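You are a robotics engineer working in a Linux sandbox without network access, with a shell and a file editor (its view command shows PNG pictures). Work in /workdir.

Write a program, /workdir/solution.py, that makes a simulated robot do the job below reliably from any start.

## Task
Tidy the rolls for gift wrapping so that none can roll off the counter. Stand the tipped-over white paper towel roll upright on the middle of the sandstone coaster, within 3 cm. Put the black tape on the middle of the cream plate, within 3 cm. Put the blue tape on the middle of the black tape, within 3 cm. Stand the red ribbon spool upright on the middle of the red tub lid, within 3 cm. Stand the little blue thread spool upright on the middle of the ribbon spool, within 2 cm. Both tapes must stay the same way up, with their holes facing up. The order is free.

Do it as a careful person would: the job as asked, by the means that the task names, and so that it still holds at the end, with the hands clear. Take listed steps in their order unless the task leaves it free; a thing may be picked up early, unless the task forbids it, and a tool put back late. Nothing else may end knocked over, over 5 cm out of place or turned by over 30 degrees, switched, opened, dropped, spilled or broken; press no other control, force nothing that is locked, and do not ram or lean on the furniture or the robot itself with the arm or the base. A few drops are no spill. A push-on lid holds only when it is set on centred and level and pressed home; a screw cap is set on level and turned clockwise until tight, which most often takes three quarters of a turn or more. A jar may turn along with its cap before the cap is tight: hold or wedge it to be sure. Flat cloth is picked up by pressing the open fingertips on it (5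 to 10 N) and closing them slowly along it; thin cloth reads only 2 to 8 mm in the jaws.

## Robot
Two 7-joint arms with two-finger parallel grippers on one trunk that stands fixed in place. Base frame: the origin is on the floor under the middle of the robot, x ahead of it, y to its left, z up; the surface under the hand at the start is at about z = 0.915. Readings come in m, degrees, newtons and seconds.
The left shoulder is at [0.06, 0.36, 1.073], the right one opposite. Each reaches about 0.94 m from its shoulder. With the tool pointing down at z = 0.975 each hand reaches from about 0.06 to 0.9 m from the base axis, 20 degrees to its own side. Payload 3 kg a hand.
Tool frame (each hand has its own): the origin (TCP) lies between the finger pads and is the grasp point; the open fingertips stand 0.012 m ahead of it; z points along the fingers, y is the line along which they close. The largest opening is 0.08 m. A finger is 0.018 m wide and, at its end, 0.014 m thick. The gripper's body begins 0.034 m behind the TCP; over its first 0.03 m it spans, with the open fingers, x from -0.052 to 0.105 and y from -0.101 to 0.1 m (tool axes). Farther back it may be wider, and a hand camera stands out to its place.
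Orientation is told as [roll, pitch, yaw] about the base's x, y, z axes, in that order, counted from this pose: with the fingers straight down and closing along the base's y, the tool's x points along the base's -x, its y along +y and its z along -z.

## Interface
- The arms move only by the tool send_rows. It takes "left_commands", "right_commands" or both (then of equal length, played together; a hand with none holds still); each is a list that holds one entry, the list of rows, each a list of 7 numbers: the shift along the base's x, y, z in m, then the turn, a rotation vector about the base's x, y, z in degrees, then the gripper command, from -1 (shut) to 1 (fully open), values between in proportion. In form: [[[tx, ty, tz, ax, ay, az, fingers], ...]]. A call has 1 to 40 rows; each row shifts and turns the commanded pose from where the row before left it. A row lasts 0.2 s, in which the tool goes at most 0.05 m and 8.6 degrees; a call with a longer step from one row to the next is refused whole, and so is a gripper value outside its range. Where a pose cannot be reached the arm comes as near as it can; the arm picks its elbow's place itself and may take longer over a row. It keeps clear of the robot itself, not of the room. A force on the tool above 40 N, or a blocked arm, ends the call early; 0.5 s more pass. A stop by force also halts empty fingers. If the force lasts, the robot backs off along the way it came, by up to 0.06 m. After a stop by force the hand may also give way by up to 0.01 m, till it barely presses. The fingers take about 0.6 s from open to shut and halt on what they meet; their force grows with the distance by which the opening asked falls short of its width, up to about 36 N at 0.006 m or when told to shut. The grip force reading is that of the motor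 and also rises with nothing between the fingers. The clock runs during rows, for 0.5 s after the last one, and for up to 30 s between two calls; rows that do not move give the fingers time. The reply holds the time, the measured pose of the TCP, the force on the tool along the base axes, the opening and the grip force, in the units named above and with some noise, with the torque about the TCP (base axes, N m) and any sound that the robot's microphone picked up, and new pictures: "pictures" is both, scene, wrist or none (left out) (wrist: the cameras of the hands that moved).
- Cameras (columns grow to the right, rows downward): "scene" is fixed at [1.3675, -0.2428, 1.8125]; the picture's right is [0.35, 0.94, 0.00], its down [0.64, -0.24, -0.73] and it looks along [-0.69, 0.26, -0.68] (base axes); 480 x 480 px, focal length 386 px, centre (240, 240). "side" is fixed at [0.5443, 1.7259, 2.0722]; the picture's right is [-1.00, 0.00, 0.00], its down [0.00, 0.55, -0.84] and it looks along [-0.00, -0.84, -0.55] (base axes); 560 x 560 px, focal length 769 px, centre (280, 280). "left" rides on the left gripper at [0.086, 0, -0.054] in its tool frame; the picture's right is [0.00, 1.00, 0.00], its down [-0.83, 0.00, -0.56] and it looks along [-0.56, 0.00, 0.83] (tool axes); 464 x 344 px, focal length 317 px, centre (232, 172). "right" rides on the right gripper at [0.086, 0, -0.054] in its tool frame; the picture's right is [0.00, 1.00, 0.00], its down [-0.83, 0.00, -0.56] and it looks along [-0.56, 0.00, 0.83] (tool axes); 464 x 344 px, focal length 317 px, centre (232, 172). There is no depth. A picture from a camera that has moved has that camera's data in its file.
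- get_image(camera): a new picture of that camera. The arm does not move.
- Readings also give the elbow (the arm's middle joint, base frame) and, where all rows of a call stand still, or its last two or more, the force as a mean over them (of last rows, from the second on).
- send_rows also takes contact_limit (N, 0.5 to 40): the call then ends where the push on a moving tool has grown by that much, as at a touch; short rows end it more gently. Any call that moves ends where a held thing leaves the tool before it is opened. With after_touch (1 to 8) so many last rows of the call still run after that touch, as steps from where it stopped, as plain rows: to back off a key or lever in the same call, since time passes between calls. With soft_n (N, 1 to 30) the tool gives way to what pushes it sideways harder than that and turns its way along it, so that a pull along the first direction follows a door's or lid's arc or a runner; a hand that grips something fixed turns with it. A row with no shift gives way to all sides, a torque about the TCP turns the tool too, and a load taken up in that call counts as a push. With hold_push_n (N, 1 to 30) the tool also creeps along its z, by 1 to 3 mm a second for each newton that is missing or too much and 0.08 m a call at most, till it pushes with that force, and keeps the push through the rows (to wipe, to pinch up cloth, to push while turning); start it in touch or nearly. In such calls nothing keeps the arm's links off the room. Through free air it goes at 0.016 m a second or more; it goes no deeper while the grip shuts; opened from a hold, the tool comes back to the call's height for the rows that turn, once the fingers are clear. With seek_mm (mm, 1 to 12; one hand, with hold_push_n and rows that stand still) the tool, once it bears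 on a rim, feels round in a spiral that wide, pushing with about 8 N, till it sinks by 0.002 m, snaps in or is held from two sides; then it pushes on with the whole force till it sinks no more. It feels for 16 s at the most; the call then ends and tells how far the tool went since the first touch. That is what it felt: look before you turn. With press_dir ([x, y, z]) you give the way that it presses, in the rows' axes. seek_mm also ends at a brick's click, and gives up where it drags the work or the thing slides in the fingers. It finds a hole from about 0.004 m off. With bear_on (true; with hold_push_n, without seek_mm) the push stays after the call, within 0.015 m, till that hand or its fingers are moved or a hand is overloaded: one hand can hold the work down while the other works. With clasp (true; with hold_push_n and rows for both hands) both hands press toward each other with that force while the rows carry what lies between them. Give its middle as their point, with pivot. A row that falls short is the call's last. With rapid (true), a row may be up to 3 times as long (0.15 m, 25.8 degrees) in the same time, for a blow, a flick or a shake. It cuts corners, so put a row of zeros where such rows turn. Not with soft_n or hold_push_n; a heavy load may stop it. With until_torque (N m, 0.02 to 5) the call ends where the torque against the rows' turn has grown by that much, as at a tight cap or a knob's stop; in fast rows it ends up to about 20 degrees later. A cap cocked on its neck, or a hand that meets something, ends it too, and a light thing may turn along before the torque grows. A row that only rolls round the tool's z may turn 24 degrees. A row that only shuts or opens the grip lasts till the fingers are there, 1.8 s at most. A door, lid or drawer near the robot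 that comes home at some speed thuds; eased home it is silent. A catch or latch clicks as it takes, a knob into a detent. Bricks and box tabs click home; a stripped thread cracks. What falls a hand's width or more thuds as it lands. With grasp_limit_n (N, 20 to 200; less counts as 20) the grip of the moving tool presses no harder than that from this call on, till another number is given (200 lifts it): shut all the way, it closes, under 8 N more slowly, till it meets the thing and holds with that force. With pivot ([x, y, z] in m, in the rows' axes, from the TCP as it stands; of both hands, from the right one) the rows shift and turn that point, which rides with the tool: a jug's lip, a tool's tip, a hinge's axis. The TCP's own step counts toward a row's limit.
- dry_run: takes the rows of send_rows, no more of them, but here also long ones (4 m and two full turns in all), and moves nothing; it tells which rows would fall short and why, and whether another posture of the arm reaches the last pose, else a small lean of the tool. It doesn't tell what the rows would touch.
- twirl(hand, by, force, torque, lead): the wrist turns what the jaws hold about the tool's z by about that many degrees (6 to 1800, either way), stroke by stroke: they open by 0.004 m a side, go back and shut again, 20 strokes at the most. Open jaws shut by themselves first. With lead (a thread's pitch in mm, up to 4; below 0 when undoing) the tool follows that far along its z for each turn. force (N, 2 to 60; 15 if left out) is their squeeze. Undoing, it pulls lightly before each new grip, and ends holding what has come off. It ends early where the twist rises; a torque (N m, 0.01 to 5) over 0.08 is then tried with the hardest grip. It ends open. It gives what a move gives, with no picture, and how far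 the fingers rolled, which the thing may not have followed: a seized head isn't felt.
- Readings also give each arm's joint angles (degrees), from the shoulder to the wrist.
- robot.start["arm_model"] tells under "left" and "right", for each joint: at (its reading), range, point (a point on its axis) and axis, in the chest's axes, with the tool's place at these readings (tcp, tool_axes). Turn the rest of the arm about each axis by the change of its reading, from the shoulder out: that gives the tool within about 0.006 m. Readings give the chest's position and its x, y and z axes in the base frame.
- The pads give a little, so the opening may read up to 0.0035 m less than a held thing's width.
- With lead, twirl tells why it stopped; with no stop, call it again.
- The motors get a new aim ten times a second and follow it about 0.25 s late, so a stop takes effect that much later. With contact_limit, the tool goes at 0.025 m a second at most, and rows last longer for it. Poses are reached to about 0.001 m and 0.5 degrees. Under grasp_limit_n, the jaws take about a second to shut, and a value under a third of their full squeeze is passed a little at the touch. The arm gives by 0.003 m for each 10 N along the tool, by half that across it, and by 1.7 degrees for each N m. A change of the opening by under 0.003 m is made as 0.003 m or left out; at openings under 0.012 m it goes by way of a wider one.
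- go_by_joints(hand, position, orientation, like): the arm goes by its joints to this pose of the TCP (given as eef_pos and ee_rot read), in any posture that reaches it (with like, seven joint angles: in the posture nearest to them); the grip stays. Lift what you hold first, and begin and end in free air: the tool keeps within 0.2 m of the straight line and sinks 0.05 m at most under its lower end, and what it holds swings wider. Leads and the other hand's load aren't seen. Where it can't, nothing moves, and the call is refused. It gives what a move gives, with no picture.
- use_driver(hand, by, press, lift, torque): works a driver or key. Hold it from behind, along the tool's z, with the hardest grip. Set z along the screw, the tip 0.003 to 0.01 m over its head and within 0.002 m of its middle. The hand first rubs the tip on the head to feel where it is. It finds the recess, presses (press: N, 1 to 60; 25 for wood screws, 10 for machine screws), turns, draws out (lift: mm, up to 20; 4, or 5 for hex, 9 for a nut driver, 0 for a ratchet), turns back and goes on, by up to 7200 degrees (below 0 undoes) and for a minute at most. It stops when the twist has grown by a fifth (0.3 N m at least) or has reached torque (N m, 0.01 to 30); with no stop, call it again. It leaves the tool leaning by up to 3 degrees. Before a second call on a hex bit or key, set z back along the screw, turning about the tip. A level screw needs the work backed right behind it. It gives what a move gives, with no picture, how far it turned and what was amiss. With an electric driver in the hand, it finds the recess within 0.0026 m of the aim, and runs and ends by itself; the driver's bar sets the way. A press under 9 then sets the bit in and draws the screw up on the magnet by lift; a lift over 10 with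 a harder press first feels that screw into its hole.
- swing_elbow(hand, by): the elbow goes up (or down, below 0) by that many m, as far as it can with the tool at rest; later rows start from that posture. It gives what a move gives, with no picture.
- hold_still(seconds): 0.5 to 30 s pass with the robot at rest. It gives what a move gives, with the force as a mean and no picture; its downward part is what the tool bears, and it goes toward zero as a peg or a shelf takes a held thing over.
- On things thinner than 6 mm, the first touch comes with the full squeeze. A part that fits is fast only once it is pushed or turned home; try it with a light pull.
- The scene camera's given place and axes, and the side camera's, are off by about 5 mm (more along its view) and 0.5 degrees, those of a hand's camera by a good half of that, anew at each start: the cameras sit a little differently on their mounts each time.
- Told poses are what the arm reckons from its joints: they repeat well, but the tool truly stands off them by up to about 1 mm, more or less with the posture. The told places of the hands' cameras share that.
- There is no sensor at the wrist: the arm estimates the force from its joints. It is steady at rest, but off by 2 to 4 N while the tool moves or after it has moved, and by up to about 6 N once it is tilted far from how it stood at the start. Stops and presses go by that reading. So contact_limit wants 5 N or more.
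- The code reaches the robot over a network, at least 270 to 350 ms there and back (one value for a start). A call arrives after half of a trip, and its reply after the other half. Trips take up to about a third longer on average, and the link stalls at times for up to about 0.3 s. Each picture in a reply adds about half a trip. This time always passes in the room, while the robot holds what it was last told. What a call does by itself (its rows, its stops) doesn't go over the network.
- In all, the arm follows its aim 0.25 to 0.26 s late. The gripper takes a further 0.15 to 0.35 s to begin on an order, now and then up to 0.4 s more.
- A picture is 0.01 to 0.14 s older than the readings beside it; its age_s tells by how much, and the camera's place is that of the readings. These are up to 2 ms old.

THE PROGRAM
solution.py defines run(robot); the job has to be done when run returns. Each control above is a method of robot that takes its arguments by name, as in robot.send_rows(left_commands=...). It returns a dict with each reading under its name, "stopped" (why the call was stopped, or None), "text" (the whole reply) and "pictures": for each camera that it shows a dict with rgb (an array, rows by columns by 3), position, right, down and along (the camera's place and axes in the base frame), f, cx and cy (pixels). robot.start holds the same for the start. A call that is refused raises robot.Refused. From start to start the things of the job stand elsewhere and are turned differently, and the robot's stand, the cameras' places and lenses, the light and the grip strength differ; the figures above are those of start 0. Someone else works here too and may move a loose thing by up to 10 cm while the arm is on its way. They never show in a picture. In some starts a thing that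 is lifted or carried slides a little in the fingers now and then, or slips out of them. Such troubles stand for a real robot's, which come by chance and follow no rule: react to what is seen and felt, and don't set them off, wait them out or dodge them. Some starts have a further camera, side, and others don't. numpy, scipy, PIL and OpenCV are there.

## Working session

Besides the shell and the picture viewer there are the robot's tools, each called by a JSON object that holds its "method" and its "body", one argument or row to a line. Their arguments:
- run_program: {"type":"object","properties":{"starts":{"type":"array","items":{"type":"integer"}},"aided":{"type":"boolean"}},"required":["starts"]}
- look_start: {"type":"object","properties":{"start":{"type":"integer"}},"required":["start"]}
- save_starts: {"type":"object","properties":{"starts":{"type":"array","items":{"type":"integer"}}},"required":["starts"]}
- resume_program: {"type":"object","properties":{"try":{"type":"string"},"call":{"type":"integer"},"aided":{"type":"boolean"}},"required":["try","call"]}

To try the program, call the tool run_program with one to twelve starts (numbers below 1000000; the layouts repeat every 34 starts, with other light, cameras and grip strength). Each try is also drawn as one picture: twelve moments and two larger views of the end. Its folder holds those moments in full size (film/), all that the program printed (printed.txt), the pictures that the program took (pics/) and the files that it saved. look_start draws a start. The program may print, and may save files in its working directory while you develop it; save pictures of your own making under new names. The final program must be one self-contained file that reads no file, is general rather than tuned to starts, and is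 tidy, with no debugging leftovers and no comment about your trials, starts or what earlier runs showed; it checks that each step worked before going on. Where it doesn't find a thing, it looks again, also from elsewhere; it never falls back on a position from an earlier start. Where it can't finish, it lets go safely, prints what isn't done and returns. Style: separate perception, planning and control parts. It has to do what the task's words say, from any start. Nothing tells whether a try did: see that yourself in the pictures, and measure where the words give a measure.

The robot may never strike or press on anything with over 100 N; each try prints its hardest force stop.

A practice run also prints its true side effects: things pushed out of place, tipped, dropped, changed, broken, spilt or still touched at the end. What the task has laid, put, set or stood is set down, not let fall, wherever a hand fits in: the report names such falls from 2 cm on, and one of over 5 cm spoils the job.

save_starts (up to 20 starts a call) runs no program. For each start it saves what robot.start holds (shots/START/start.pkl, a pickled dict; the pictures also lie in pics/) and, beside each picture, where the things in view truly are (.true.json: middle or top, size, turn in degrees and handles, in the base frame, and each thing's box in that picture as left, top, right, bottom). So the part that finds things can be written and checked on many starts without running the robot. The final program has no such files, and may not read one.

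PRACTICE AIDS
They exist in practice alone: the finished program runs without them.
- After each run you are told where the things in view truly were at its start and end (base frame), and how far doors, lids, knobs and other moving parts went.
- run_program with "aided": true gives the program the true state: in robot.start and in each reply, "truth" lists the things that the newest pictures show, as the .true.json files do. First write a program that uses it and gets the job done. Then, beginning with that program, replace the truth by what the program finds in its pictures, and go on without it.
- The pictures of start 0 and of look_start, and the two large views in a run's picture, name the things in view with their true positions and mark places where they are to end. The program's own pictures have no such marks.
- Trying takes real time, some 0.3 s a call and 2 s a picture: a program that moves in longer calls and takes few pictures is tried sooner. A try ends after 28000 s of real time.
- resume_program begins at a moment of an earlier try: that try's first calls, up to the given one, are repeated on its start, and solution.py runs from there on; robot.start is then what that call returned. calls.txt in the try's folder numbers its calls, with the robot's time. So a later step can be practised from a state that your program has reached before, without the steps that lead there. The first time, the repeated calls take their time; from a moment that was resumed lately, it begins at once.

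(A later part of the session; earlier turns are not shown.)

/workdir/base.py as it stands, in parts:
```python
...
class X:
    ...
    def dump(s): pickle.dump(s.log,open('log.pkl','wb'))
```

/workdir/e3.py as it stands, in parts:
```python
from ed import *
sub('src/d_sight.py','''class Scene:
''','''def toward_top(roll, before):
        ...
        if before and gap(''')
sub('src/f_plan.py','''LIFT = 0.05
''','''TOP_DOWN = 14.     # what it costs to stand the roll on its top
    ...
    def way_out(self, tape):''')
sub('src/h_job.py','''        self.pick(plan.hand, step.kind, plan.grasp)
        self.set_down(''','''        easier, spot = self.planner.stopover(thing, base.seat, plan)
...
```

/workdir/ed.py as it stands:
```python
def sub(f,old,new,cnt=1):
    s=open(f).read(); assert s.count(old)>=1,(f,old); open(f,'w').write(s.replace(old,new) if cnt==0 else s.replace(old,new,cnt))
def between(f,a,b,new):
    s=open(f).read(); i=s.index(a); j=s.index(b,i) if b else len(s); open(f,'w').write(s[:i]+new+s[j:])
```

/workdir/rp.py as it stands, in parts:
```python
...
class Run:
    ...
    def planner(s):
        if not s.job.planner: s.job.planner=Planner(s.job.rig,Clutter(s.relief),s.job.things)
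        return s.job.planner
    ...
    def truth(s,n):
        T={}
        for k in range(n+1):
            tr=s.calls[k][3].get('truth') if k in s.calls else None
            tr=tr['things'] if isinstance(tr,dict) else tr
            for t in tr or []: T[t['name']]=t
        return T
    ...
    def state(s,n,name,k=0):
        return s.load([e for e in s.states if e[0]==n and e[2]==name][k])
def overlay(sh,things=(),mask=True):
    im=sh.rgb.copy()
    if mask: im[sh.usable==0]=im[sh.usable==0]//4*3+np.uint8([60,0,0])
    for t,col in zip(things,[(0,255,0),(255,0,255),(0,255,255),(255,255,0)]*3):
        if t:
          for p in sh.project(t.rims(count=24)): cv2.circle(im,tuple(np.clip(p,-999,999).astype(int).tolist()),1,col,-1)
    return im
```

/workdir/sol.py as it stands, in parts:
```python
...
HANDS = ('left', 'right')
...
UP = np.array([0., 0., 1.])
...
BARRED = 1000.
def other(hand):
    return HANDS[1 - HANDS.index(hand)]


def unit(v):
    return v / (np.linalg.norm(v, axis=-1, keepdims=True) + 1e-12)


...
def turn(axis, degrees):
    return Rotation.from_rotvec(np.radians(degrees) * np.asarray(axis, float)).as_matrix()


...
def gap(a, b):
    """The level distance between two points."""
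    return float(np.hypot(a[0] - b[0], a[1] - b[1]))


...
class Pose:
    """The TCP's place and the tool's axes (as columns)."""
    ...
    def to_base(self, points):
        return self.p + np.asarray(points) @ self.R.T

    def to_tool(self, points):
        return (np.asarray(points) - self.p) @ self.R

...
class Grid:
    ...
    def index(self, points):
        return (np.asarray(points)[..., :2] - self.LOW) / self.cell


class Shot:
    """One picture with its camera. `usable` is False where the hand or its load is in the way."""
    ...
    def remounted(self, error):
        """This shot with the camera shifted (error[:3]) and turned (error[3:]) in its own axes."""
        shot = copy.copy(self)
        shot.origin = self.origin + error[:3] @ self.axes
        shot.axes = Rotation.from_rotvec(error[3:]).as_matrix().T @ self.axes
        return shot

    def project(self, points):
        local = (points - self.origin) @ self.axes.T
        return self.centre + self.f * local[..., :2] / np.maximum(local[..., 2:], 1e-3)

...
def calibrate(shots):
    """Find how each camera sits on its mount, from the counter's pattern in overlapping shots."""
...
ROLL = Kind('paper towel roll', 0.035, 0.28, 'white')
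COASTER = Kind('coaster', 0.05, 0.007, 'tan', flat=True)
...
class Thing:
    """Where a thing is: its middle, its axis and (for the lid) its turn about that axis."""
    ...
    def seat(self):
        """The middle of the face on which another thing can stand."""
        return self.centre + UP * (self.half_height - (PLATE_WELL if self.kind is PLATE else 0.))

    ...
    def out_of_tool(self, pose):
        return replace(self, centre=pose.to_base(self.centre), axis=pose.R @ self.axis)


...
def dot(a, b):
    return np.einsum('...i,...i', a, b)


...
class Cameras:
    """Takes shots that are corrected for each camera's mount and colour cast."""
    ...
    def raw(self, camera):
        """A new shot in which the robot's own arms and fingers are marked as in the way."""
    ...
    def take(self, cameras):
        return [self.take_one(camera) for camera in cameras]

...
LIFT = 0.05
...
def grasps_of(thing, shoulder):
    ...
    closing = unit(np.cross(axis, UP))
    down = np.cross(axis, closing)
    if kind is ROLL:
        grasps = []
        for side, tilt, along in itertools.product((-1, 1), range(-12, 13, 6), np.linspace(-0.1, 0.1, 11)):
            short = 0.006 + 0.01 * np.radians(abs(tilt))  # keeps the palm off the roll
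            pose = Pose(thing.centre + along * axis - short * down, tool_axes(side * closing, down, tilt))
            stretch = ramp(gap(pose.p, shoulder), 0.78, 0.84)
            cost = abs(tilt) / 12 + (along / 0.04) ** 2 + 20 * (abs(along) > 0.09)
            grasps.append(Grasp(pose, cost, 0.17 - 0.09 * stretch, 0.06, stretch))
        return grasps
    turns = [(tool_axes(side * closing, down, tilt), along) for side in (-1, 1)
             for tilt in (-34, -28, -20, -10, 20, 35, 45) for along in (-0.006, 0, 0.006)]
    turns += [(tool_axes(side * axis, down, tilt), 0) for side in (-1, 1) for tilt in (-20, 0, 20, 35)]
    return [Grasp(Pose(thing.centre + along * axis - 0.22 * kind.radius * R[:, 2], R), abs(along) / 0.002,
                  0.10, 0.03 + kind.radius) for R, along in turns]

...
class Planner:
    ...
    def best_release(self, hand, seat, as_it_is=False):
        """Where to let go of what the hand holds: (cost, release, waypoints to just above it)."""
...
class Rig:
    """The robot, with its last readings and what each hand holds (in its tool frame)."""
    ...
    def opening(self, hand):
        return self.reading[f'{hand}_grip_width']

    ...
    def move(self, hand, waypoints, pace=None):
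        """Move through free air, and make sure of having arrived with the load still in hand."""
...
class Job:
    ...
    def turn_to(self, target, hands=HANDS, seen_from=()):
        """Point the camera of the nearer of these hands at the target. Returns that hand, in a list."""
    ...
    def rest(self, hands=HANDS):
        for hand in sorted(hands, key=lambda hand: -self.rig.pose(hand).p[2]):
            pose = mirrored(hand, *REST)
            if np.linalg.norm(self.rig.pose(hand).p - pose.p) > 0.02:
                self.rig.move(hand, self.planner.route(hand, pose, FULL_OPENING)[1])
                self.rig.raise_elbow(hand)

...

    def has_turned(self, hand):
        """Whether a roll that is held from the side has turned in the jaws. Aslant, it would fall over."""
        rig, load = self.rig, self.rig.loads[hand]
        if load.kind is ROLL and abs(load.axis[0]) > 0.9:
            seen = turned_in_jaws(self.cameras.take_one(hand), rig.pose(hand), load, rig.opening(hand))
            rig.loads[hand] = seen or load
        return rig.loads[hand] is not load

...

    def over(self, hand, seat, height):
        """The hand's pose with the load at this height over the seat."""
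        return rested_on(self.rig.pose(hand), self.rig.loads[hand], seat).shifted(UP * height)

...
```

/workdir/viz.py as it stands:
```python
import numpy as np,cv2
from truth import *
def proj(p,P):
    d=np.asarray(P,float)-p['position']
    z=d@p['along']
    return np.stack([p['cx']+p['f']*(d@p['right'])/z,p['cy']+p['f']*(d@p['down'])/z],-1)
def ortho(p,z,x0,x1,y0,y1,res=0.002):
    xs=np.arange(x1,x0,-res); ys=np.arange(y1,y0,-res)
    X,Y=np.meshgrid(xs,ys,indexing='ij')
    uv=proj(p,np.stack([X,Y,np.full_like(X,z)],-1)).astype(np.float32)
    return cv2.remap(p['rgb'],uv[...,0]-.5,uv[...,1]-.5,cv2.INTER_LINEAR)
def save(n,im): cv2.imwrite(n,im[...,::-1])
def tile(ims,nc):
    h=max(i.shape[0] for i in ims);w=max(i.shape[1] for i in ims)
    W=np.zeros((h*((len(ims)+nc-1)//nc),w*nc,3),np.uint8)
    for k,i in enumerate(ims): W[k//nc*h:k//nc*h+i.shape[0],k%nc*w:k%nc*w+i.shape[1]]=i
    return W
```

View /workdir/v.png

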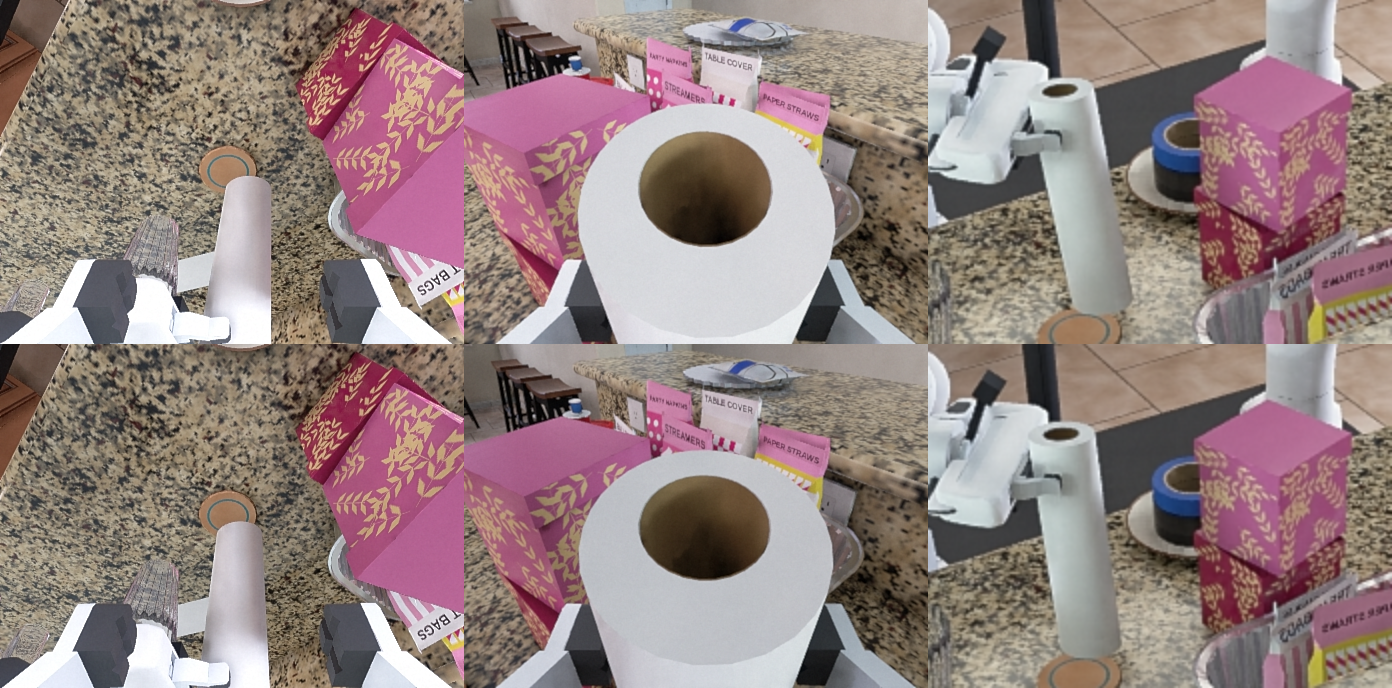

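```bash
cd /workdir && cat > mk_ih.py <<'E'
# adds the really turned cases to the data set
from rp import *
import json
D=[d for d in pickle.load(open('/tmp/ih6.pkl','rb')) if 'extra' not in d]
def pack(s):
    v=dict(vars(s)); v['colours']=None; v['maps']={}; v['rgb']=cv2.imencode('.jpg',s.rgb,[1,95])[1]; v['usable']=cv2.imencode('.png',s.usable)[1]; return v
def pic(f):
    j=json.load(open(f[:-4]+'.json')); j['rgb']=np.ascontiguousarray(cv2.imread(f)[...,::-1]); return j
sv=[]
for f in sorted(glob.glob('runs/020_start215/pics/0[0-3]*.png')):
    n=int(os.path.basename(f)[:3]); c=os.path.basename(f)[4:-4]
    if 0<n<=32:
        s=Shot(c,pic(f))
        if c in HANDS: s.usable[250:,:130]=0; s.usable[250:,-130:]=0
        sv.append(s)
mounts=calibrate(sv); print({k:v.round(4) for k,v in mounts.items()})
model=Run('019',179).start
class Rb:
    def __init__(s,G,P): s.start=dict(model,**G[0]); s.start['pictures']=dict.fromkeys(P); s.P=P
    def get_image(s,camera): return dict(pictures=s.P)
for run,along,tilt,files,T in (('021',0.06,-12,None,None),('022',0.1,0,None,None),('022',0.1,0,('229_left','230_right','231_scene','232_side'),dict(tilt=8,centre=[0.627,-0.277,1.114]))):
    G=pickle.load(open(f'runs/{run}_start215/grab.pkl','rb'))
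    P={c:g['pictures'][c] for c,g in zip(('left','right','scene','side'),G[1:])}
    if files: P={f[4:]:pic(f'runs/020_start215/pics/{f}.png') for f in files}
    T=T or [t for t in G[-1]['truth'] if 'roll' in t['name']][0]
    rig=Rig(Rb(G,P)); cam=Cameras(rig); shots=[cam.raw(c).remounted(mounts[c]) for c in P]
    pose=rig.pose('right'); axis=UP@pose.R; deeper=np.cross(axis,[0,1,0]); deeper*=np.sign(deeper[2])
    load=(-along*axis+(0.006+0.01*np.radians(abs(tilt)))*deeper,axis)
    D.append(dict(extra=1,run=run,st='215',n=0,hand='right',pose=(pose.p,pose.R),load=load,truth=T,shots=[pack(s) for s in shots],opening=rig.opening('right')))
    print(load,pose.to_tool(T['centre']))
r=Run('017',133); (hand,shots),_=r.state(178,'in_hand'); rig=r.job.rig; pose=rig.pose(hand); L=rig.loads[hand]
D.append(dict(extra=1,run='017',st='133',n=178,hand=hand,pose=(pose.p,pose.R),load=(L.centre,L.axis),truth=r.truth(178)['paper towel roll'],shots=[pack(s) for s in shots],opening=rig.opening(hand))); print(D[-1]['truth'])
pickle.dump(D,open('/tmp/ih6.pkl','wb'))
E
python3 mk_ih.py
cat > ihnew.py <<'E'
from sol import *
def edge_along(shot, starts, directions, inward):
    """How clearly the shot shows lines as the edges of something plain on their inward sides."""
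    normals = np.cross(directions, starts - shot.origin)
    normals = unit((normals * dot(normals, inward)[:, None]) @ shot.axes[:2].T)[:, None]
    along = np.linspace(-0.47, 0.47, 48)[:, None] * ROLL.height
    pixels = np.clip(shot.project(starts[:, None] + along * directions[:, None]), -99, 9999)
    image = np.dstack([np.sqrt(cv2.GaussianBlur(shot.rgb.astype(np.float32), (0, 0), SIG)), shot.usable])
    outside, rim, inside = (cv2.remap(image, (pixels + by * normals).astype(np.float32), None, cv2.INTER_LINEAR)
                            for by in OFFS)
    shows = outside[..., 3] * inside[..., 3] == 1
    edge, grain = (np.tanh(GAIN*np.linalg.norm(rim - beside, axis=2)) for beside in (outside, inside))
    return np.sum((edge - grain) * shows, axis=1) / (shows.sum(axis=1) + K0)
SIG,OFFS,K0,GAIN=1.,(-2,2,6),4,1.
TILTS,DEPTHS=np.arange(-40, 40.1, 0.5), np.arange(-0.012, 0.025, 0.001)
def maps(shots, pose, roll, opening):
    closing = pose.R[:, 1]
    deeper = np.cross(roll.axis, [0, 1, 0]); deeper *= np.sign(deeper[2])
    tilts, depths = np.meshgrid(TILTS,DEPTHS, indexing='ij')
    turns = Rotation.from_rotvec(tilts.reshape(-1, 1) * [0, 1, 0], degrees=True)
    centres, axes = pose.to_base(turns.apply(roll.centre + depths.reshape(-1, 1) * deeper)), turns.apply(roll.axis)@pose.R.T
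    deep, wide = np.cross(axes, closing)*ROLL.radius, closing*(opening/2+0.001)
    out=[]
    for shot in shots:
        eye = dot(shot.origin - centres, deep)/ROLL.radius**2 + 1j*(shot.origin - centres)@wide/(wide@wide)
        for side in (-1,1):
            angle=(np.angle(eye)+side*np.arccos(np.minimum(1/np.abs(eye),1)))[:,None]
            flank=np.cos(angle)*deep+np.sin(angle)*wide
            out.append(edge_along(shot,centres+flank,axes,-flank).reshape(tilts.shape))
    return np.array(out).reshape(len(shots),2,*tilts.shape),centres,axes
E
cat > t_ih7.py <<'E'
from rp import *
import ihnew as N,time
D=pickle.load(open('/tmp/ih6.pkl','rb'))
def mk(d):
    s=Shot.__new__(Shot); vars(s).update(d); s.rgb=cv2.imdecode(s.rgb,1); s.usable=cv2.imdecode(s.usable,0); return s
if __name__=='__main__':
  rows=[]
  for d in [d for d in D if 'extra' in d]+D[3:60:14]:
    shots=[mk(s) for s in d['shots']]; pose=Pose(*d['pose']); L=Thing(ROLL,*d['load'])
    t=time.time(); M,C,A=N.maps(shots,pose,L,d['opening']); F=ndimage.maximum_filter1d(M,3,axis=3)+0.2*M
    tot=F.sum(axis=(0,1)); b=np.unravel_index(np.argmax(tot),tot.shape); k=np.argmax(tot)
    print(d['run'],d['st'],'true',d['truth']['tilt'],'est',N.TILTS[b[0]],N.DEPTHS[b[1]].round(3),'score %.2f'%tot[b],'near nominal %.2f'%tot[76:85].max(),[(s.camera,F[i,:,b[0],b[1]].round(2).tolist()) for i,s in enumerate(shots)],(1000*(C[k]-d['truth']['centre'])).round(),'%.1fs'%(time.time()-t))
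    ims=[cv2.resize(overlay(s,[L.out_of_tool(pose),Thing(ROLL,C[k],A[k])]),None,fx=300/s.rgb.shape[1],fy=300/s.rgb.shape[1],interpolation=cv2.INTER_AREA) for s in shots]+[np.zeros((9,9,3),np.uint8)]*(4-len(shots))
    ims.append(cv2.resize(np.dstack([np.clip(np.vstack([x.T for x in [*F.sum(axis=1),tot/2]])*128,0,255).astype(np.uint8)]*3),(300,300),interpolation=cv2.INTER_NEAREST))
    rows+=ims
  save('v.png',tile(rows[:25],5))
E
python3 t_ih7.py
```

```text
{'left': array([0.001, 0.003, 0.004, 0.004, 0.003, 0.   ]), 'right': array([-0.002,  0.002,  0.001,  0.004,  0.002, -0.001]), 'scene': array([ 0.004,  0.   , -0.   , -0.003,  0.001, -0.001]), 'side': array([ 0.004, -0.   , -0.002,  0.003, -0.004,  0.001])}
(array([ 0.06 , -0.   , -0.004]), array([-0.979,  0.001,  0.204])) [ 0.062 -0.     0.018]
(array([-0.1  ,  0.001,  0.006]), array([ 1.   , -0.005, -0.005])) [-0.098  0.001  0.014]
(array([-0.1  ,  0.001,  0.006]), array([ 1.   , -0.005, -0.005])) [-0.098  0.001  0.023]
{'name': 'paper towel roll', 'centre': [0.621, -0.191, 1.109], 'size': [0.072, 0.068, 0.28], 'yaw': 14.0, 'tilt': 179, 'foot_top_z': [0.969, 1.25]}
021 215 true 23 est -24.0 -0.003 score 4.42 near nominal 0.73 [('left', [0.37, 0.88]), ('right', [0.3, 0.18]), ('scene', [0.77, 0.66]), ('side', [0.61, 0.66])] [-1. -1.  4.] 0.4s
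022 215 true 177 est 3.0 0.002 score 3.03 near nominal 2.87 [('left', [0.7, 0.58]), ('right', [0.0, 0.15]), ('scene', [0.24, 0.35]), ('side', [0.37, 0.64])] [-1.  0. -2.] 0.4s
022 215 true 8 est 6.0 0.004 score 3.63 near nominal 1.97 [('left', [0.62, 0.77]), ('right', [0.0, 0.21]), ('scene', [0.29, 0.61]), ('side', [0.43, 0.7])] [-2. -1. -1.] 0.4s
017 133 true 179 est 0.5 0.004 score 3.31 near nominal 3.31 [('left', [0.47, 0.32]), ('right', [0.52, 0.07]), ('scene', [0.55, 0.6]), ('side', [0.37, 0.41])] [4. 2. 4.] 0.4s
007 16 true 179 est 1.5 0.003 score 3.43 near nominal 3.43 [('left', [0.57, 0.12]), ('right', [0.33, 0.57]), ('scene', [0.59, 0.35]), ('side', [0.39, 0.51])] [-1.  1. -4.] 0.4s
008 30 true 180 est 0.5 0.003 score 2.44 near nominal 2.44 [('left', [0.0, 0.05]), ('right', [0.79, 0.15]), ('scene', [0.19, 0.04]), ('side', [0.42, 0.81])] [-2. -3.  2.] 0.4s
009 39 true 180 est -0.5 -0.008 score 2.61 near nominal 2.61 [('left', [0.1, 0.85]), ('right', [0.65, -0.04]), ('scene', [-0.07, 0.58]), ('side', [0.11, 0.42])] [-1.  1. -0.] 0.4s
013 117 true 180 est -1.5 0.0 score 2.05 near nominal 2.05 [('left', [0.72, 0.16]), ('right', [0.55, 0.06]), ('scene', [0.0, 0.03]), ('side', [0.42, 0.11])] [1. 2. 1.] 0.4s
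017 131 true 180 est 0.0 -0.003 score 2.04 near nominal 2.04 [('left', [0.05, 0.73]), ('right', [0.38, 0.19]), ('scene', [0.41, -0.14]), ('side', [0.36, 0.06])] [-2. -1. -0.] 0.4s
```

View /workdir/v.png

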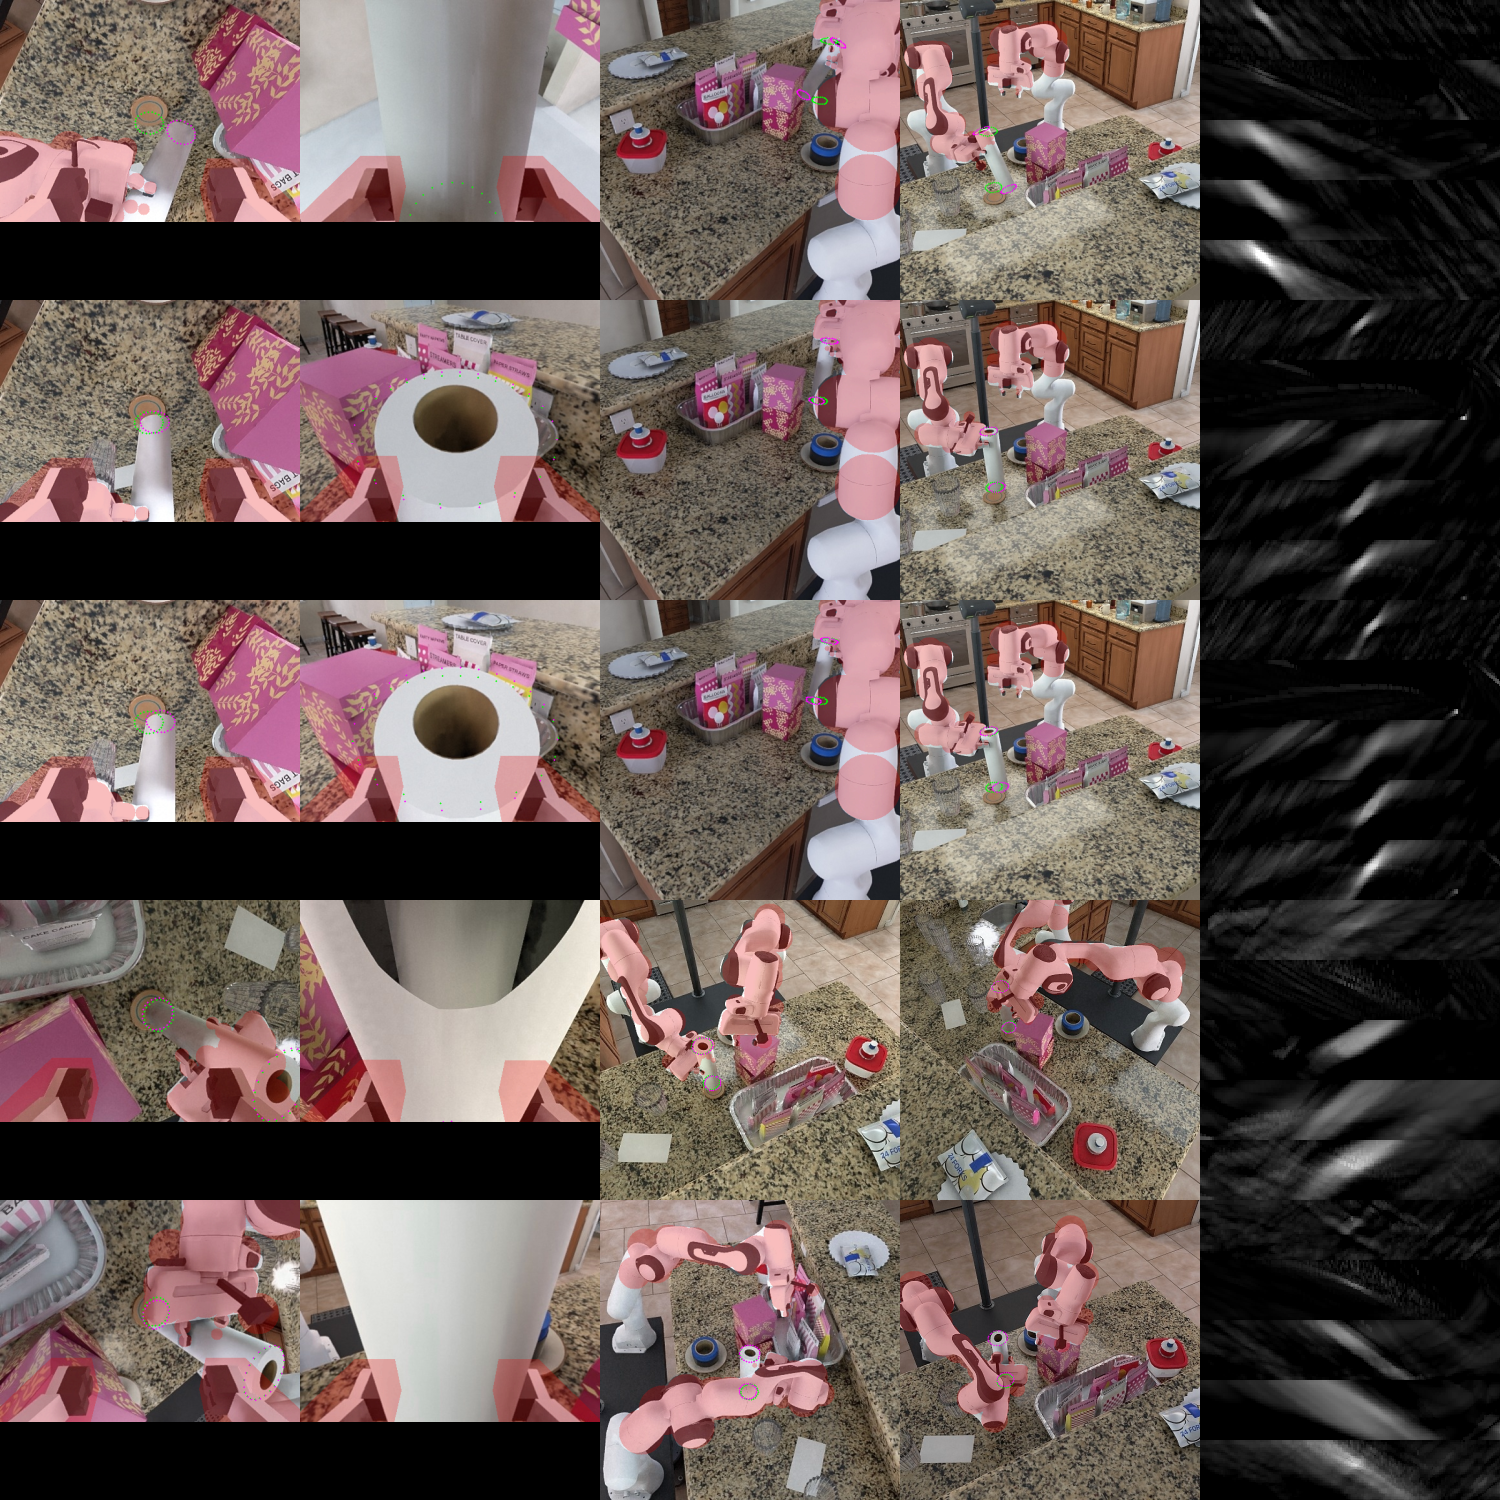

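```bash
cd /workdir && cat > t_ih8.py <<'E'
from t_ih7 import *
def run(tag):
  res={k:[] for k in ('all','noside','hands','nowatch')}
  for d in D:
    L=Thing(ROLL,*d['load'])
    if abs(L.axis[0])<0.9: continue
    shots=[mk(s) for s in d['shots']]; pose=Pose(*d['pose'])
    M,C,A=N.maps(shots,pose,L,d['opening']); F=(ndimage.maximum_filter1d(M,3,axis=3)+0.2*M).sum(axis=1)
    tt=min(d['truth']['tilt'],180-d['truth']['tilt']); tt=6 if tt==8 else tt
    for key,drop in (('all',()),('noside',('side',)),('hands',('side','scene')),('nowatch',(other(d['hand']),'side'))):
        tot=sum(F[i] for i,s in enumerate(shots) if s.camera not in drop); k=np.argmax(tot); b=np.unravel_index(k,tot.shape)
        lean=Thing(ROLL,C[k],A[k]).lean; far=np.abs(N.TILTS-N.TILTS[b[0]])>6
        res[key].append((lean-tt,tot[b],tot[b]-tot[far].max(),1000*gap(C[k],d['truth']['centre'])))
        if abs(lean-tt)>3: print('  ',key,d['run'],d['st'],'true',tt,'est %.1f'%lean,'score %.2f margin %.2f'%res[key][-1][1:3])
  for k,v in res.items():
    v=np.array(v); print(tag,k,len(v),'rms %.2f'%np.sqrt((v[:,0]**2).mean()),'score pct',np.percentile(v[:,1],[0,5,50]).round(2),'margin pct',np.percentile(v[:,2],[0,5,25,50]).round(2),'centre err',np.percentile(v[:,3],[50,95,100]).round(1))
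run('base')
N.SIG,N.OFFS=0.7,(-1.5,1.5,4.5); run('narrow')
N.SIG,N.OFFS,N.GAIN=1.,(-2,2,6),0.5; run('gain.5')
E
python3 t_ih8.py
```

```text
   noside 007 19 true 0 est 8.1 score 1.72 margin 0.10
   hands 007 19 true 0 est 8.1 score 1.07 margin 0.01
   noside 008 17 true 1 est 5.1 score 1.79 margin 0.32
   noside 008 30 true 0 est 4.3 score 1.36 margin 0.55
   nowatch 008 30 true 0 est 4.3 score 1.27 margin 0.47
   noside 009 35 true 1 est 31.4 score 2.35 margin 0.35
   nowatch 009 35 true 1 est 31.4 score 2.12 margin 0.38
   hands 009 36 true 0 est 31.6 score 1.55 margin 0.23
   nowatch 009 36 true 0 est 32.1 score 1.59 margin 0.26
   all 012 69 true 0 est 4.1 score 1.75 margin 0.51
   noside 012 69 true 0 est 4.1 score 1.63 margin 0.50
   nowatch 012 69 true 0 est 4.1 score 0.99 margin 0.27
   nowatch 013 118 true 0 est 4.2 score 0.63 margin 0.11
   noside 013 121 true 0 est 40.0 score 1.49 margin 0.42
   hands 013 121 true 0 est 40.0 score 1.18 margin 0.19
   nowatch 013 121 true 0 est 40.0 score 1.46 margin 0.62
   nowatch 013 128 true 0 est 19.2 score 1.40 margin 0.24
   all 017 130 true 0 est 4.0 score 1.91 margin 0.16
   noside 017 130 true 0 est 12.0 score 1.21 margin 0.03
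   nowatch 017 130 true 0 est 8.0 score 0.86 margin 0.01
   nowatch 017 131 true 0 est 4.8 score 0.99 margin 0.02
   nowatch 017 132 true 0 est 7.6 score 1.17 margin 0.08
   nowatch 019 173 true 0 est 35.5 score 1.16 margin 0.28
   nowatch 019 181 true 1 est 25.0 score 1.13 margin 0.20
   hands 022 215 true 3 est 30.5 score 1.60 margin 0.16
   nowatch 022 215 true 3 est 30.5 score 1.44 margin 0.52
   nowatch 022 215 true 6 est 28.5 score 1.23 margin 0.06
base all 88 rms 1.04 score pct [1.73 2.01 2.79] margin pct [0.01 0.49 0.79 1.13] centre err [1.6 5.1 6. ]
base noside 88 rms 5.68 score pct [1.13 1.51 2.21] margin pct [0.03 0.29 0.6  0.96] centre err [ 1.6  6.2 17.9]
base hands 88 rms 6.29 score pct [0.85 0.98 1.55] margin pct [0.01 0.2  0.46 0.71] centre err [ 1.5  4.9 63.1]
base nowatch 88 rms 9.10 score pct [0.63 0.97 1.4 ] margin pct [0.01 0.07 0.27 0.49] centre err [ 2.2 16.2 63.1]
   nowatch 008 28 true 0 est 38.0 score 1.16 margin 0.00
   noside 008 30 true 0 est 3.3 score 1.45 margin 0.65
   nowatch 008 30 true 0 est 3.3 score 1.43 margin 0.66
   noside 009 35 true 1 est 31.4 score 2.25 margin 0.33
   nowatch 009 35 true 1 est 31.4 score 2.08 margin 0.42
   hands 009 36 true 0 est 32.1 score 1.44 margin 0.31
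   nowatch 009 36 true 0 est 32.1 score 1.45 margin 0.15
   nowatch 009 38 true 0 est 9.0 score 1.26 margin 0.01
   nowatch 012 46 true 0 est 7.9 score 0.83 margin 0.01
   nowatch 013 121 true 0 est 40.0 score 1.09 margin 0.25
   nowatch 013 128 true 0 est 19.2 score 1.04 margin 0.12
   nowatch 017 130 true 0 est 8.0 score 0.97 margin 0.01
   nowatch 017 131 true 0 est 35.3 score 1.27 margin 0.07
   nowatch 019 173 true 0 est 40.0 score 1.12 margin 0.15
   nowatch 019 181 true 1 est 18.0 score 1.10 margin 0.08
   hands 022 215 true 3 est 30.5 score 1.59 margin 0.04
   nowatch 022 215 true 3 est 30.5 score 1.48 margin 0.51
narrow all 88 rms 0.75 score pct [1.7  1.92 2.91] margin pct [0.23 0.45 0.87 1.32] centre err [1.5 4.4 5.6]
narrow noside 88 rms 3.35 score pct [1.36 1.41 2.23] margin pct [0.   0.31 0.64 1.04] centre err [ 1.5  5.3 24.6]
narrow hands 88 rms 4.57 score pct [0.86 1.07 1.52] margin pct [0.04 0.25 0.55 0.74] centre err [ 1.6  4.7 63.1]
narrow nowatch 88 rms 10.41 score pct [0.55 0.93 1.37] margin pct [0.   0.03 0.25 0.51] centre err [ 2.4 11.2 63.1]
   noside 008 30 true 0 est 4.8 score 1.59 margin 0.51
   nowatch 008 30 true 0 est 4.8 score 1.52 margin 0.52
   nowatch 009 35 true 1 est 31.4 score 2.17 margin 0.10
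   hands 009 36 true 0 est 32.1 score 1.52 margin 0.12
   nowatch 009 36 true 0 est 32.1 score 1.61 margin 0.19
   nowatch 013 118 true 0 est 4.2 score 0.65 margin 0.17
   noside 013 121 true 0 est 40.0 score 1.52 margin 0.25
   hands 013 121 true 0 est 40.0 score 1.23 margin 0.29
   nowatch 013 121 true 0 est 40.0 score 1.51 margin 0.47
   nowatch 017 131 true 0 est 36.8 score 1.16 margin 0.10
   nowatch 019 173 true 0 est 35.5 score 1.17 margin 0.24
   nowatch 019 181 true 1 est 40.0 score 1.07 margin 0.07
gain.5 all 88 rms 0.79 score pct [2.   2.6  3.47] margin pct [0.32 0.78 1.14 1.54] centre err [1.5 4.  5.3]
gain.5 noside 88 rms 4.36 score pct [1.48 1.81 2.59] margin pct [0.02 0.36 0.86 1.25] centre err [ 1.6  4.5 12.6]
gain.5 hands 88 rms 5.51 score pct [0.93 1.23 1.71] margin pct [0.06 0.36 0.61 0.91] centre err [ 1.5  4.2 12.6]
gain.5 nowatch 88 rms 9.41 score pct [0.65 1.08 1.57] margin pct [0.07 0.13 0.38 0.55] centre err [ 1.8 10.7 35.6]
```

```bash
cd /workdir && python3 - <<'E'
from ed import *
sub('ihnew.py',"    shows = outside[..., 3] * inside[..., 3] == 1\n","    shows = (outside[..., 3] * inside[..., 3] == 1) * np.minimum(np.linalg.norm(np.gradient(pixels,axis=1),axis=2)/SP,CAP)\n")
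sub('ihnew.py',"SIG,OFFS","SP,CAP=3,1\nSIG,OFFS")
s=open('t_ih8.py').read(); s=s[:s.index("run('base')")]
s=s.replace("if s.camera not in drop);","if s.camera not in drop)-PR*np.abs(N.TILTS)[:,None];")
s+='''
PR=0.008
N.SIG,N.OFFS,N.GAIN=0.7,(-1.5,1.5,4.5),0.5
N.SP,N.CAP,N.K0=3,1,6; run('a')
N.SP,N.CAP,N.K0=3,3,8; run('b')
N.SP,N.CAP,N.K0=3,3,16; run('c')
'''
open('t_ih8.py','w').write(s)
E
python3 t_ih8.py
```

```text
   nowatch 013 128 true 0 est 19.2 score 0.79 margin 0.11
   nowatch 017 131 true 0 est 8.3 score 1.10 margin 0.06
a all 88 rms 0.68 score pct [1.78 2.14 2.88] margin pct [0.65 0.83 1.15 1.45] centre err [1.4 3.5 4.6]
a noside 88 rms 0.70 score pct [1.06 1.54 2.19] margin pct [0.35 0.64 0.88 1.17] centre err [1.4 3.5 5.1]
a hands 88 rms 0.73 score pct [0.78 1.   1.48] margin pct [0.25 0.42 0.7  0.92] centre err [1.4 3.5 4.6]
a nowatch 88 rms 2.33 score pct [0.53 0.76 1.23] margin pct [0.03 0.12 0.38 0.58] centre err [ 1.8  6.2 26.6]
   nowatch 009 38 true 0 est 9.0 score 1.24 margin 0.02
   nowatch 017 131 true 0 est 14.3 score 1.15 margin 0.10
   nowatch 019 181 true 1 est 6.0 score 0.90 margin 0.10
b all 88 rms 0.70 score pct [1.92 2.21 2.88] margin pct [0.76 0.89 1.23 1.56] centre err [1.4 3.6 4.6]
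b noside 88 rms 0.69 score pct [1.27 1.63 2.33] margin pct [0.41 0.69 1.   1.26] centre err [1.4 4.1 4.8]
b hands 88 rms 0.74 score pct [1.   1.11 1.67] margin pct [0.33 0.51 0.8  1.01] centre err [1.4 3.5 4.8]
b nowatch 88 rms 2.00 score pct [0.73 0.88 1.41] margin pct [0.02 0.24 0.48 0.69] centre err [ 1.8  6.2 12.5]
   nowatch 017 131 true 0 est 7.3 score 0.77 margin 0.03
c all 88 rms 0.70 score pct [1.38 1.67 2.22] margin pct [0.61 0.7  1.   1.21] centre err [1.4 3.6 4.6]
c noside 88 rms 0.69 score pct [0.92 1.27 1.78] margin pct [0.34 0.59 0.83 1.  ] centre err [1.4 4.1 4.8]
c hands 88 rms 0.69 score pct [0.78 0.89 1.34] margin pct [0.28 0.41 0.66 0.84] centre err [1.4 3.6 4.9]
c nowatch 88 rms 1.03 score pct [0.5  0.61 1.03] margin pct [0.03 0.21 0.37 0.54] centre err [ 1.8  5.9 19.4]
```

```bash
cd /workdir && cat > solution.py <<'E'
import numpy as np
from scipy.spatial.transform import Rotation
def run(robot):
    def go(d,g,n=1,**k):
        return robot.send_rows(right_commands=[[[*map(float,np.asarray(d)/n),0,0,0,g]]*n],**k)
    def show(tag,r):
        p=robot.get_image(camera='right')
        print(tag,r.get('right_eef_pos'),r.get('right_force'),r.get('right_grip_width'),r.get('right_grasp_force'),(r.get('stopped') or '')[:90],[(t['centre'],t['tilt']) for t in p.get('truth') or [] if 'roll' in t['name']])
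    r=robot.start; show('start',r)
    R=Rotation.from_euler('xyz',r['right_ee_rot'],degrees=True).as_matrix()@np.diag([-1.,1,-1]); z=R[:,2]
    home=np.array(r['right_eef_pos'])
    for extra in (0,0.002,0.004,-0.002):
        goal=home+z*0.052-[0,0,extra]
        r=go(goal-r['right_eef_pos'],1.,14,contact_limit=8); show(f'in {extra}',r)
        r=go([0,0,0],-1.); 
        r=go([0,0,0.05],-1.,4); show(' up',r)
        r=go([0,0,0.04],-1.,2); r=go([0,0,-0.04],-1.,2); show(' shaken',r)
        r=go([0,0,-0.05],-1.,13,contact_limit=8)
        r=go([0,0,0],1.); r=go(home-r['right_eef_pos'],1.,4)
E
```

```text
(no output)
```

{"method": "resume_program", "body": {
  "try": "020_start215",
  "call": 156,
  "aided": true
}}

```text
start 215: the program ran to its end; ended at 392 s after 45 calls; force stops 0; side effects: none; picture: runs/028_start215/film.png
truly, at the start (base frame, m): paper towel roll middle [0.819, -0.478, 0.951], turned 76.0 degrees; sandstone coaster middle [0.617, -0.292, 0.918], turned 129.0 degrees; duct tape middle [0.371, -0.238, 0.939], turned -38.0 degrees; side plate middle [0.394, -0.016, 0.924], turned -176.0 degrees; masking tape middle [0.514, 0.204, 0.927], turned 92.0 degrees; ribbon spool middle [0.401, 0.396, 0.935], turned -132.0 degrees; food tub lid middle [0.849, 0.493, 1.013], turned 46.0 degrees; thread spool middle [0.518, 0.449, 0.931], turned 1.0 degrees; gift box lid middle [0.642, -0.041, 1.174], turned -72.0 degrees; pink gift box middle [0.642, -0.041, 1.118], turned -72.0 degrees; gift box lid middle [0.638, -0.045, 1.038], turned -81.0 degrees; pink gift box middle [0.638, -0.045, 0.981], turned -81.0 degrees; cake candles pack middle [0.806, -0.09, 1.008], turned -84.0 degrees; treat bags pack middle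 [0.855, -0.12, 1.02], turned -76.0 degrees; ribbed tumbler middle [0.6, -0.488, 0.989], turned -14.0 degrees; paper straws pack middle [0.92, -0.105, 1.041], turned -94.0 degrees
truly, at the end (base frame, m): paper towel roll middle [0.816, -0.481, 0.951], turned 77.0 degrees; sandstone coaster middle [0.617, -0.292, 0.918], turned 129.0 degrees; duct tape middle [0.395, -0.016, 0.945], turned 37.0 degrees; side plate middle [0.394, -0.016, 0.924], turned -176.0 degrees; masking tape middle [0.394, -0.016, 0.982], turned 77.0 degrees; ribbon spool middle [0.85, 0.493, 1.038], turned 123.0 degrees; food tub lid middle [0.849, 0.493, 1.013], turned 46.0 degrees; thread spool middle [0.852, 0.493, 1.074], turned -104.0 degrees; paper towel middle [0.73, -0.582, 0.915], its own corners [[0.639, -0.648, 0.915], [0.639, -0.648, 0.916], [0.733, -0.471, 0.916], [0.733, -0.471, 0.915]], 58% lying open; ribbed tumbler middle [0.6, -0.488, 0.989], turned -14.0 degrees; ribbed tumbler middle [0.72, -0.72, 1.001], turned -31.0 degrees; treat bags pack middle [0.855, -0.12, 1.02], turned -76.0 degrees; paper straws pack middle [0.92, -0.105, 1.041], turned -94.0 degrees; cake candles pack middle [0.806, -0.09, 1.008], turned -84.0 degrees
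truly, parts that move: end cabinet drawer slides from 0 (shut) to 420 (open) mm: 0 at the start, 0 to 0 on the way, 0 at the end
start [0.8679, -0.4925, 1.0096] [0.7, -0.4, -0.1] 0.08 0.1  [([0.819, -0.478, 0.951], 90)]
in 0 [0.8771, -0.4955, 0.959] [-0.1, 0.4, 1.3] 0.08 0.1  [([0.819, -0.478, 0.951], 90)]
 up [0.8776, -0.4954, 1.009] [-0.1, 0.5, -0.6] 0.0541 30.6  [([0.818, -0.48, 1.001], 90)]
 shaken [0.8767, -0.4954, 1.009] [0.9, 0.5, -0.2] 0.0543 27.3  [([0.818, -0.481, 0.985], 76)]
in 0.002 [0.8774, -0.4953, 0.9574] [0.3, -0.5, 4.2] 0.08 0.1  [([0.817, -0.481, 0.95], 90)]
 up [0.8784, -0.495, 1.0056] [1.1, 0.3, 0.1] 0.0541 30.9  [([0.817, -0.481, 0.999], 89)]
 shaken [0.8781, -0.4953, 1.0057] [-0.1, 0.1, 0.2] 0.0541 30.8  [([0.817, -0.481, 0.999], 90)]
in 0.004 [0.8776, -0.4946, 0.9558] [1.3, -0.5, 4.6] 0.08 0.0  [([0.816, -0.481, 0.95], 90)]
 up [0.8784, -0.4952, 1.0047] [0.3, 0.6, -0.8] 0.0545 26.4  [([0.817, -0.481, 0.991], 83)]
 shaken [0.8783, -0.4951, 1.0052] [0.5, -0.6, 0.6] 0.0545 26.1  [([0.817, -0.481, 0.991], 83)]
in -0.002 [0.8777, -0.4945, 0.9613] [0.3, -0.3, 0.0] 0.0796 0.1  [([0.816, -0.481, 0.951], 90)]
 up [0.8777, -0.4939, 1.0123] [1.4, 1.0, -0.1] 0.0538 29.7  [([0.816, -0.48, 1.001], 90)]
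 shaken [0.8778, -0.4941, 1.0119] [0.5, -0.2, 0.1] 0.0538 29.3  [([0.816, -0.48, 1.001], 90)]
```

```bash
cd /workdir && cp -r src src_020 && python3 - <<'E'
from ed import *
between('src/d_sight.py','def edge_along(',None,'''def edge_along(shot, middles, directions, inward):
    """How clearly a shot shows lines of the roll's length as edges of something plain that lies inward."""
    normals = np.cross(directions, middles - shot.origin)
    normals = unit((normals * dot(normals, inward)[:, None]) @ shot.axes[:2].T)[:, None]
    points = middles[:, None] + np.linspace(-0.47, 0.47, 48)[:, None] * ROLL.height * directions[:, None]
    pixels = np.clip(shot.project(points), -99, 9999)
    image = np.dstack([np.sqrt(cv2.GaussianBlur(shot.rgb.astype(np.float32), (0, 0), 0.7)), shot.usable])
    outside, rim, inside = (cv2.remap(image, (pixels + by * normals).astype(np.float32), None,
                                      cv2.INTER_LINEAR) for by in (-1.5, 1.5, 4.5))
    lengths = np.minimum(np.linalg.norm(np.gradient(pixels, axis=1), axis=2), 9)
    lengths *= outside[..., 3] * inside[..., 3] == 1
    edge, grain = (np.tanh(np.linalg.norm(rim - beside, axis=2) / 2) for beside in (outside, inside))
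    return np.sum((edge - grain) * lengths, axis=1) / (lengths.sum(axis=1) + 40)


def seen_in_jaws(shots, pose, roll, opening):
    """The held roll, turned about the pads as its flanks show it; unchanged if they hardly show."""
    deeper = np.cross(roll.axis, [0, 1, 0])
    tilts, depths = np.meshgrid(np.arange(-45, 45.1, 0.5), np.arange(-0.02, 0.021, 0.001), indexing='ij')
    turns = Rotation.from_rotvec(tilts.reshape(-1, 1) * [0, 1, 0], degrees=True)
    centres, axes = turns.apply(roll.centre + depths.reshape(-1, 1) * deeper), turns.apply(roll.axis)
    middles, directions = pose.to_base(centres), axes @ pose.R.T
    # The jaws squeeze it into an oval, which has these two half axes.
    long, short = np.cross(directions, pose.R[:, 1]) * ROLL.radius, pose.R[:, 1] * (opening / 2 + 0.001)
    scores = -0.008 * np.abs(tilts)
    for shot, side in itertools.product(shots, (-1, 1)):
        x, y = (dot(shot.origin - middles, half) / dot(half, half) for half in (long, short))
        angles = np.arctan2(y, x) + side * np.arccos(np.minimum(1 / np.hypot(x, y), 1))
        flanks = np.cos(angles)[:, None] * long + np.sin(angles)[:, None] * short
        clear = edge_along(shot, middles + flanks, directions, -flanks).reshape(tilts.shape)
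        scores += ndimage.maximum_filter1d(clear, 3, axis=1) + 0.2 * clear
    best = np.argmax(scores)
    return Thing(ROLL, centres[best], axes[best]) if scores.flat[best] > 0.7 else roll
''')
between('src/h_job.py','    def has_turned(','    def over(','''    def has_turned(self, hand, seat):
        """Whether a roll is seen to have turned in the jaws. Let go aslant, it would fall over."""
        rig, load = self.rig, self.rig.loads[hand]
        if load.kind is not ROLL:
            return False
        self.turn_to(Thing(COASTER, seat + UP * LIFT), [other(hand)])
        shots = self.cameras.take(self.cameras.names)
        rig.loads[hand] = seen_in_jaws(shots, rig.pose(hand), load, rig.opening(hand))
        return rig.loads[hand].axis @ load.axis < np.cos(np.radians(4))

    def carry(self, hand, seat, as_it_is=False):
        """Bring the load to a little above the seat. Returns False if there is no way."""
        for _ in range(4):
            self.rest([other(hand)])
            cost, _, waypoints = self.planner.best_release(hand, seat, as_it_is)
            if cost > BARRED:
                return False
            self.rig.move(hand, waypoints)
            if not self.has_turned(hand, seat):
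                return True
        return False

''')
sub('src/f_plan.py',"(along / 0.04) ** 2","(along / 0.03) ** 2")
E
sh build.sh dev; awk 'length>110' sol.py
cat > t_ih9.py <<'E'
from t_ih7 import *
E=[]
for d in D:
    L=Thing(ROLL,*d['load']); shots=[mk(s) for s in d['shots']]; pose=Pose(*d['pose'])
    tt=min(d['truth']['tilt'],180-d['truth']['tilt']); tt=6 if tt==8 else tt
    for a,drop in ((0,()),(0,('side',)),(15,('side',)),(-20,('side',))):
        T=turn([0,1,0],a); P=Thing(ROLL,T@L.centre,T@L.axis); t=time.time()
        f=seen_in_jaws([s for s in shots if s.camera not in drop],pose,P,d['opening']); o=f.out_of_tool(pose)
        E.append(o.lean-tt)
        if abs(o.lean-tt)>2.5 or f is P or gap(o.centre,d['truth']['centre'])>.007: print(d['run'],d['st'],a,drop,'top' if abs(L.axis[2])>.5 else '',tt,round(o.lean,1),f is P,round(gap(o.centre,d['truth']['centre']),3))
print(len(E),np.std(E),time.time()-t)
E
timeout 570 python3 t_ih9.py
```

```text
384 0.609433833667418 0.3409271240234375
```

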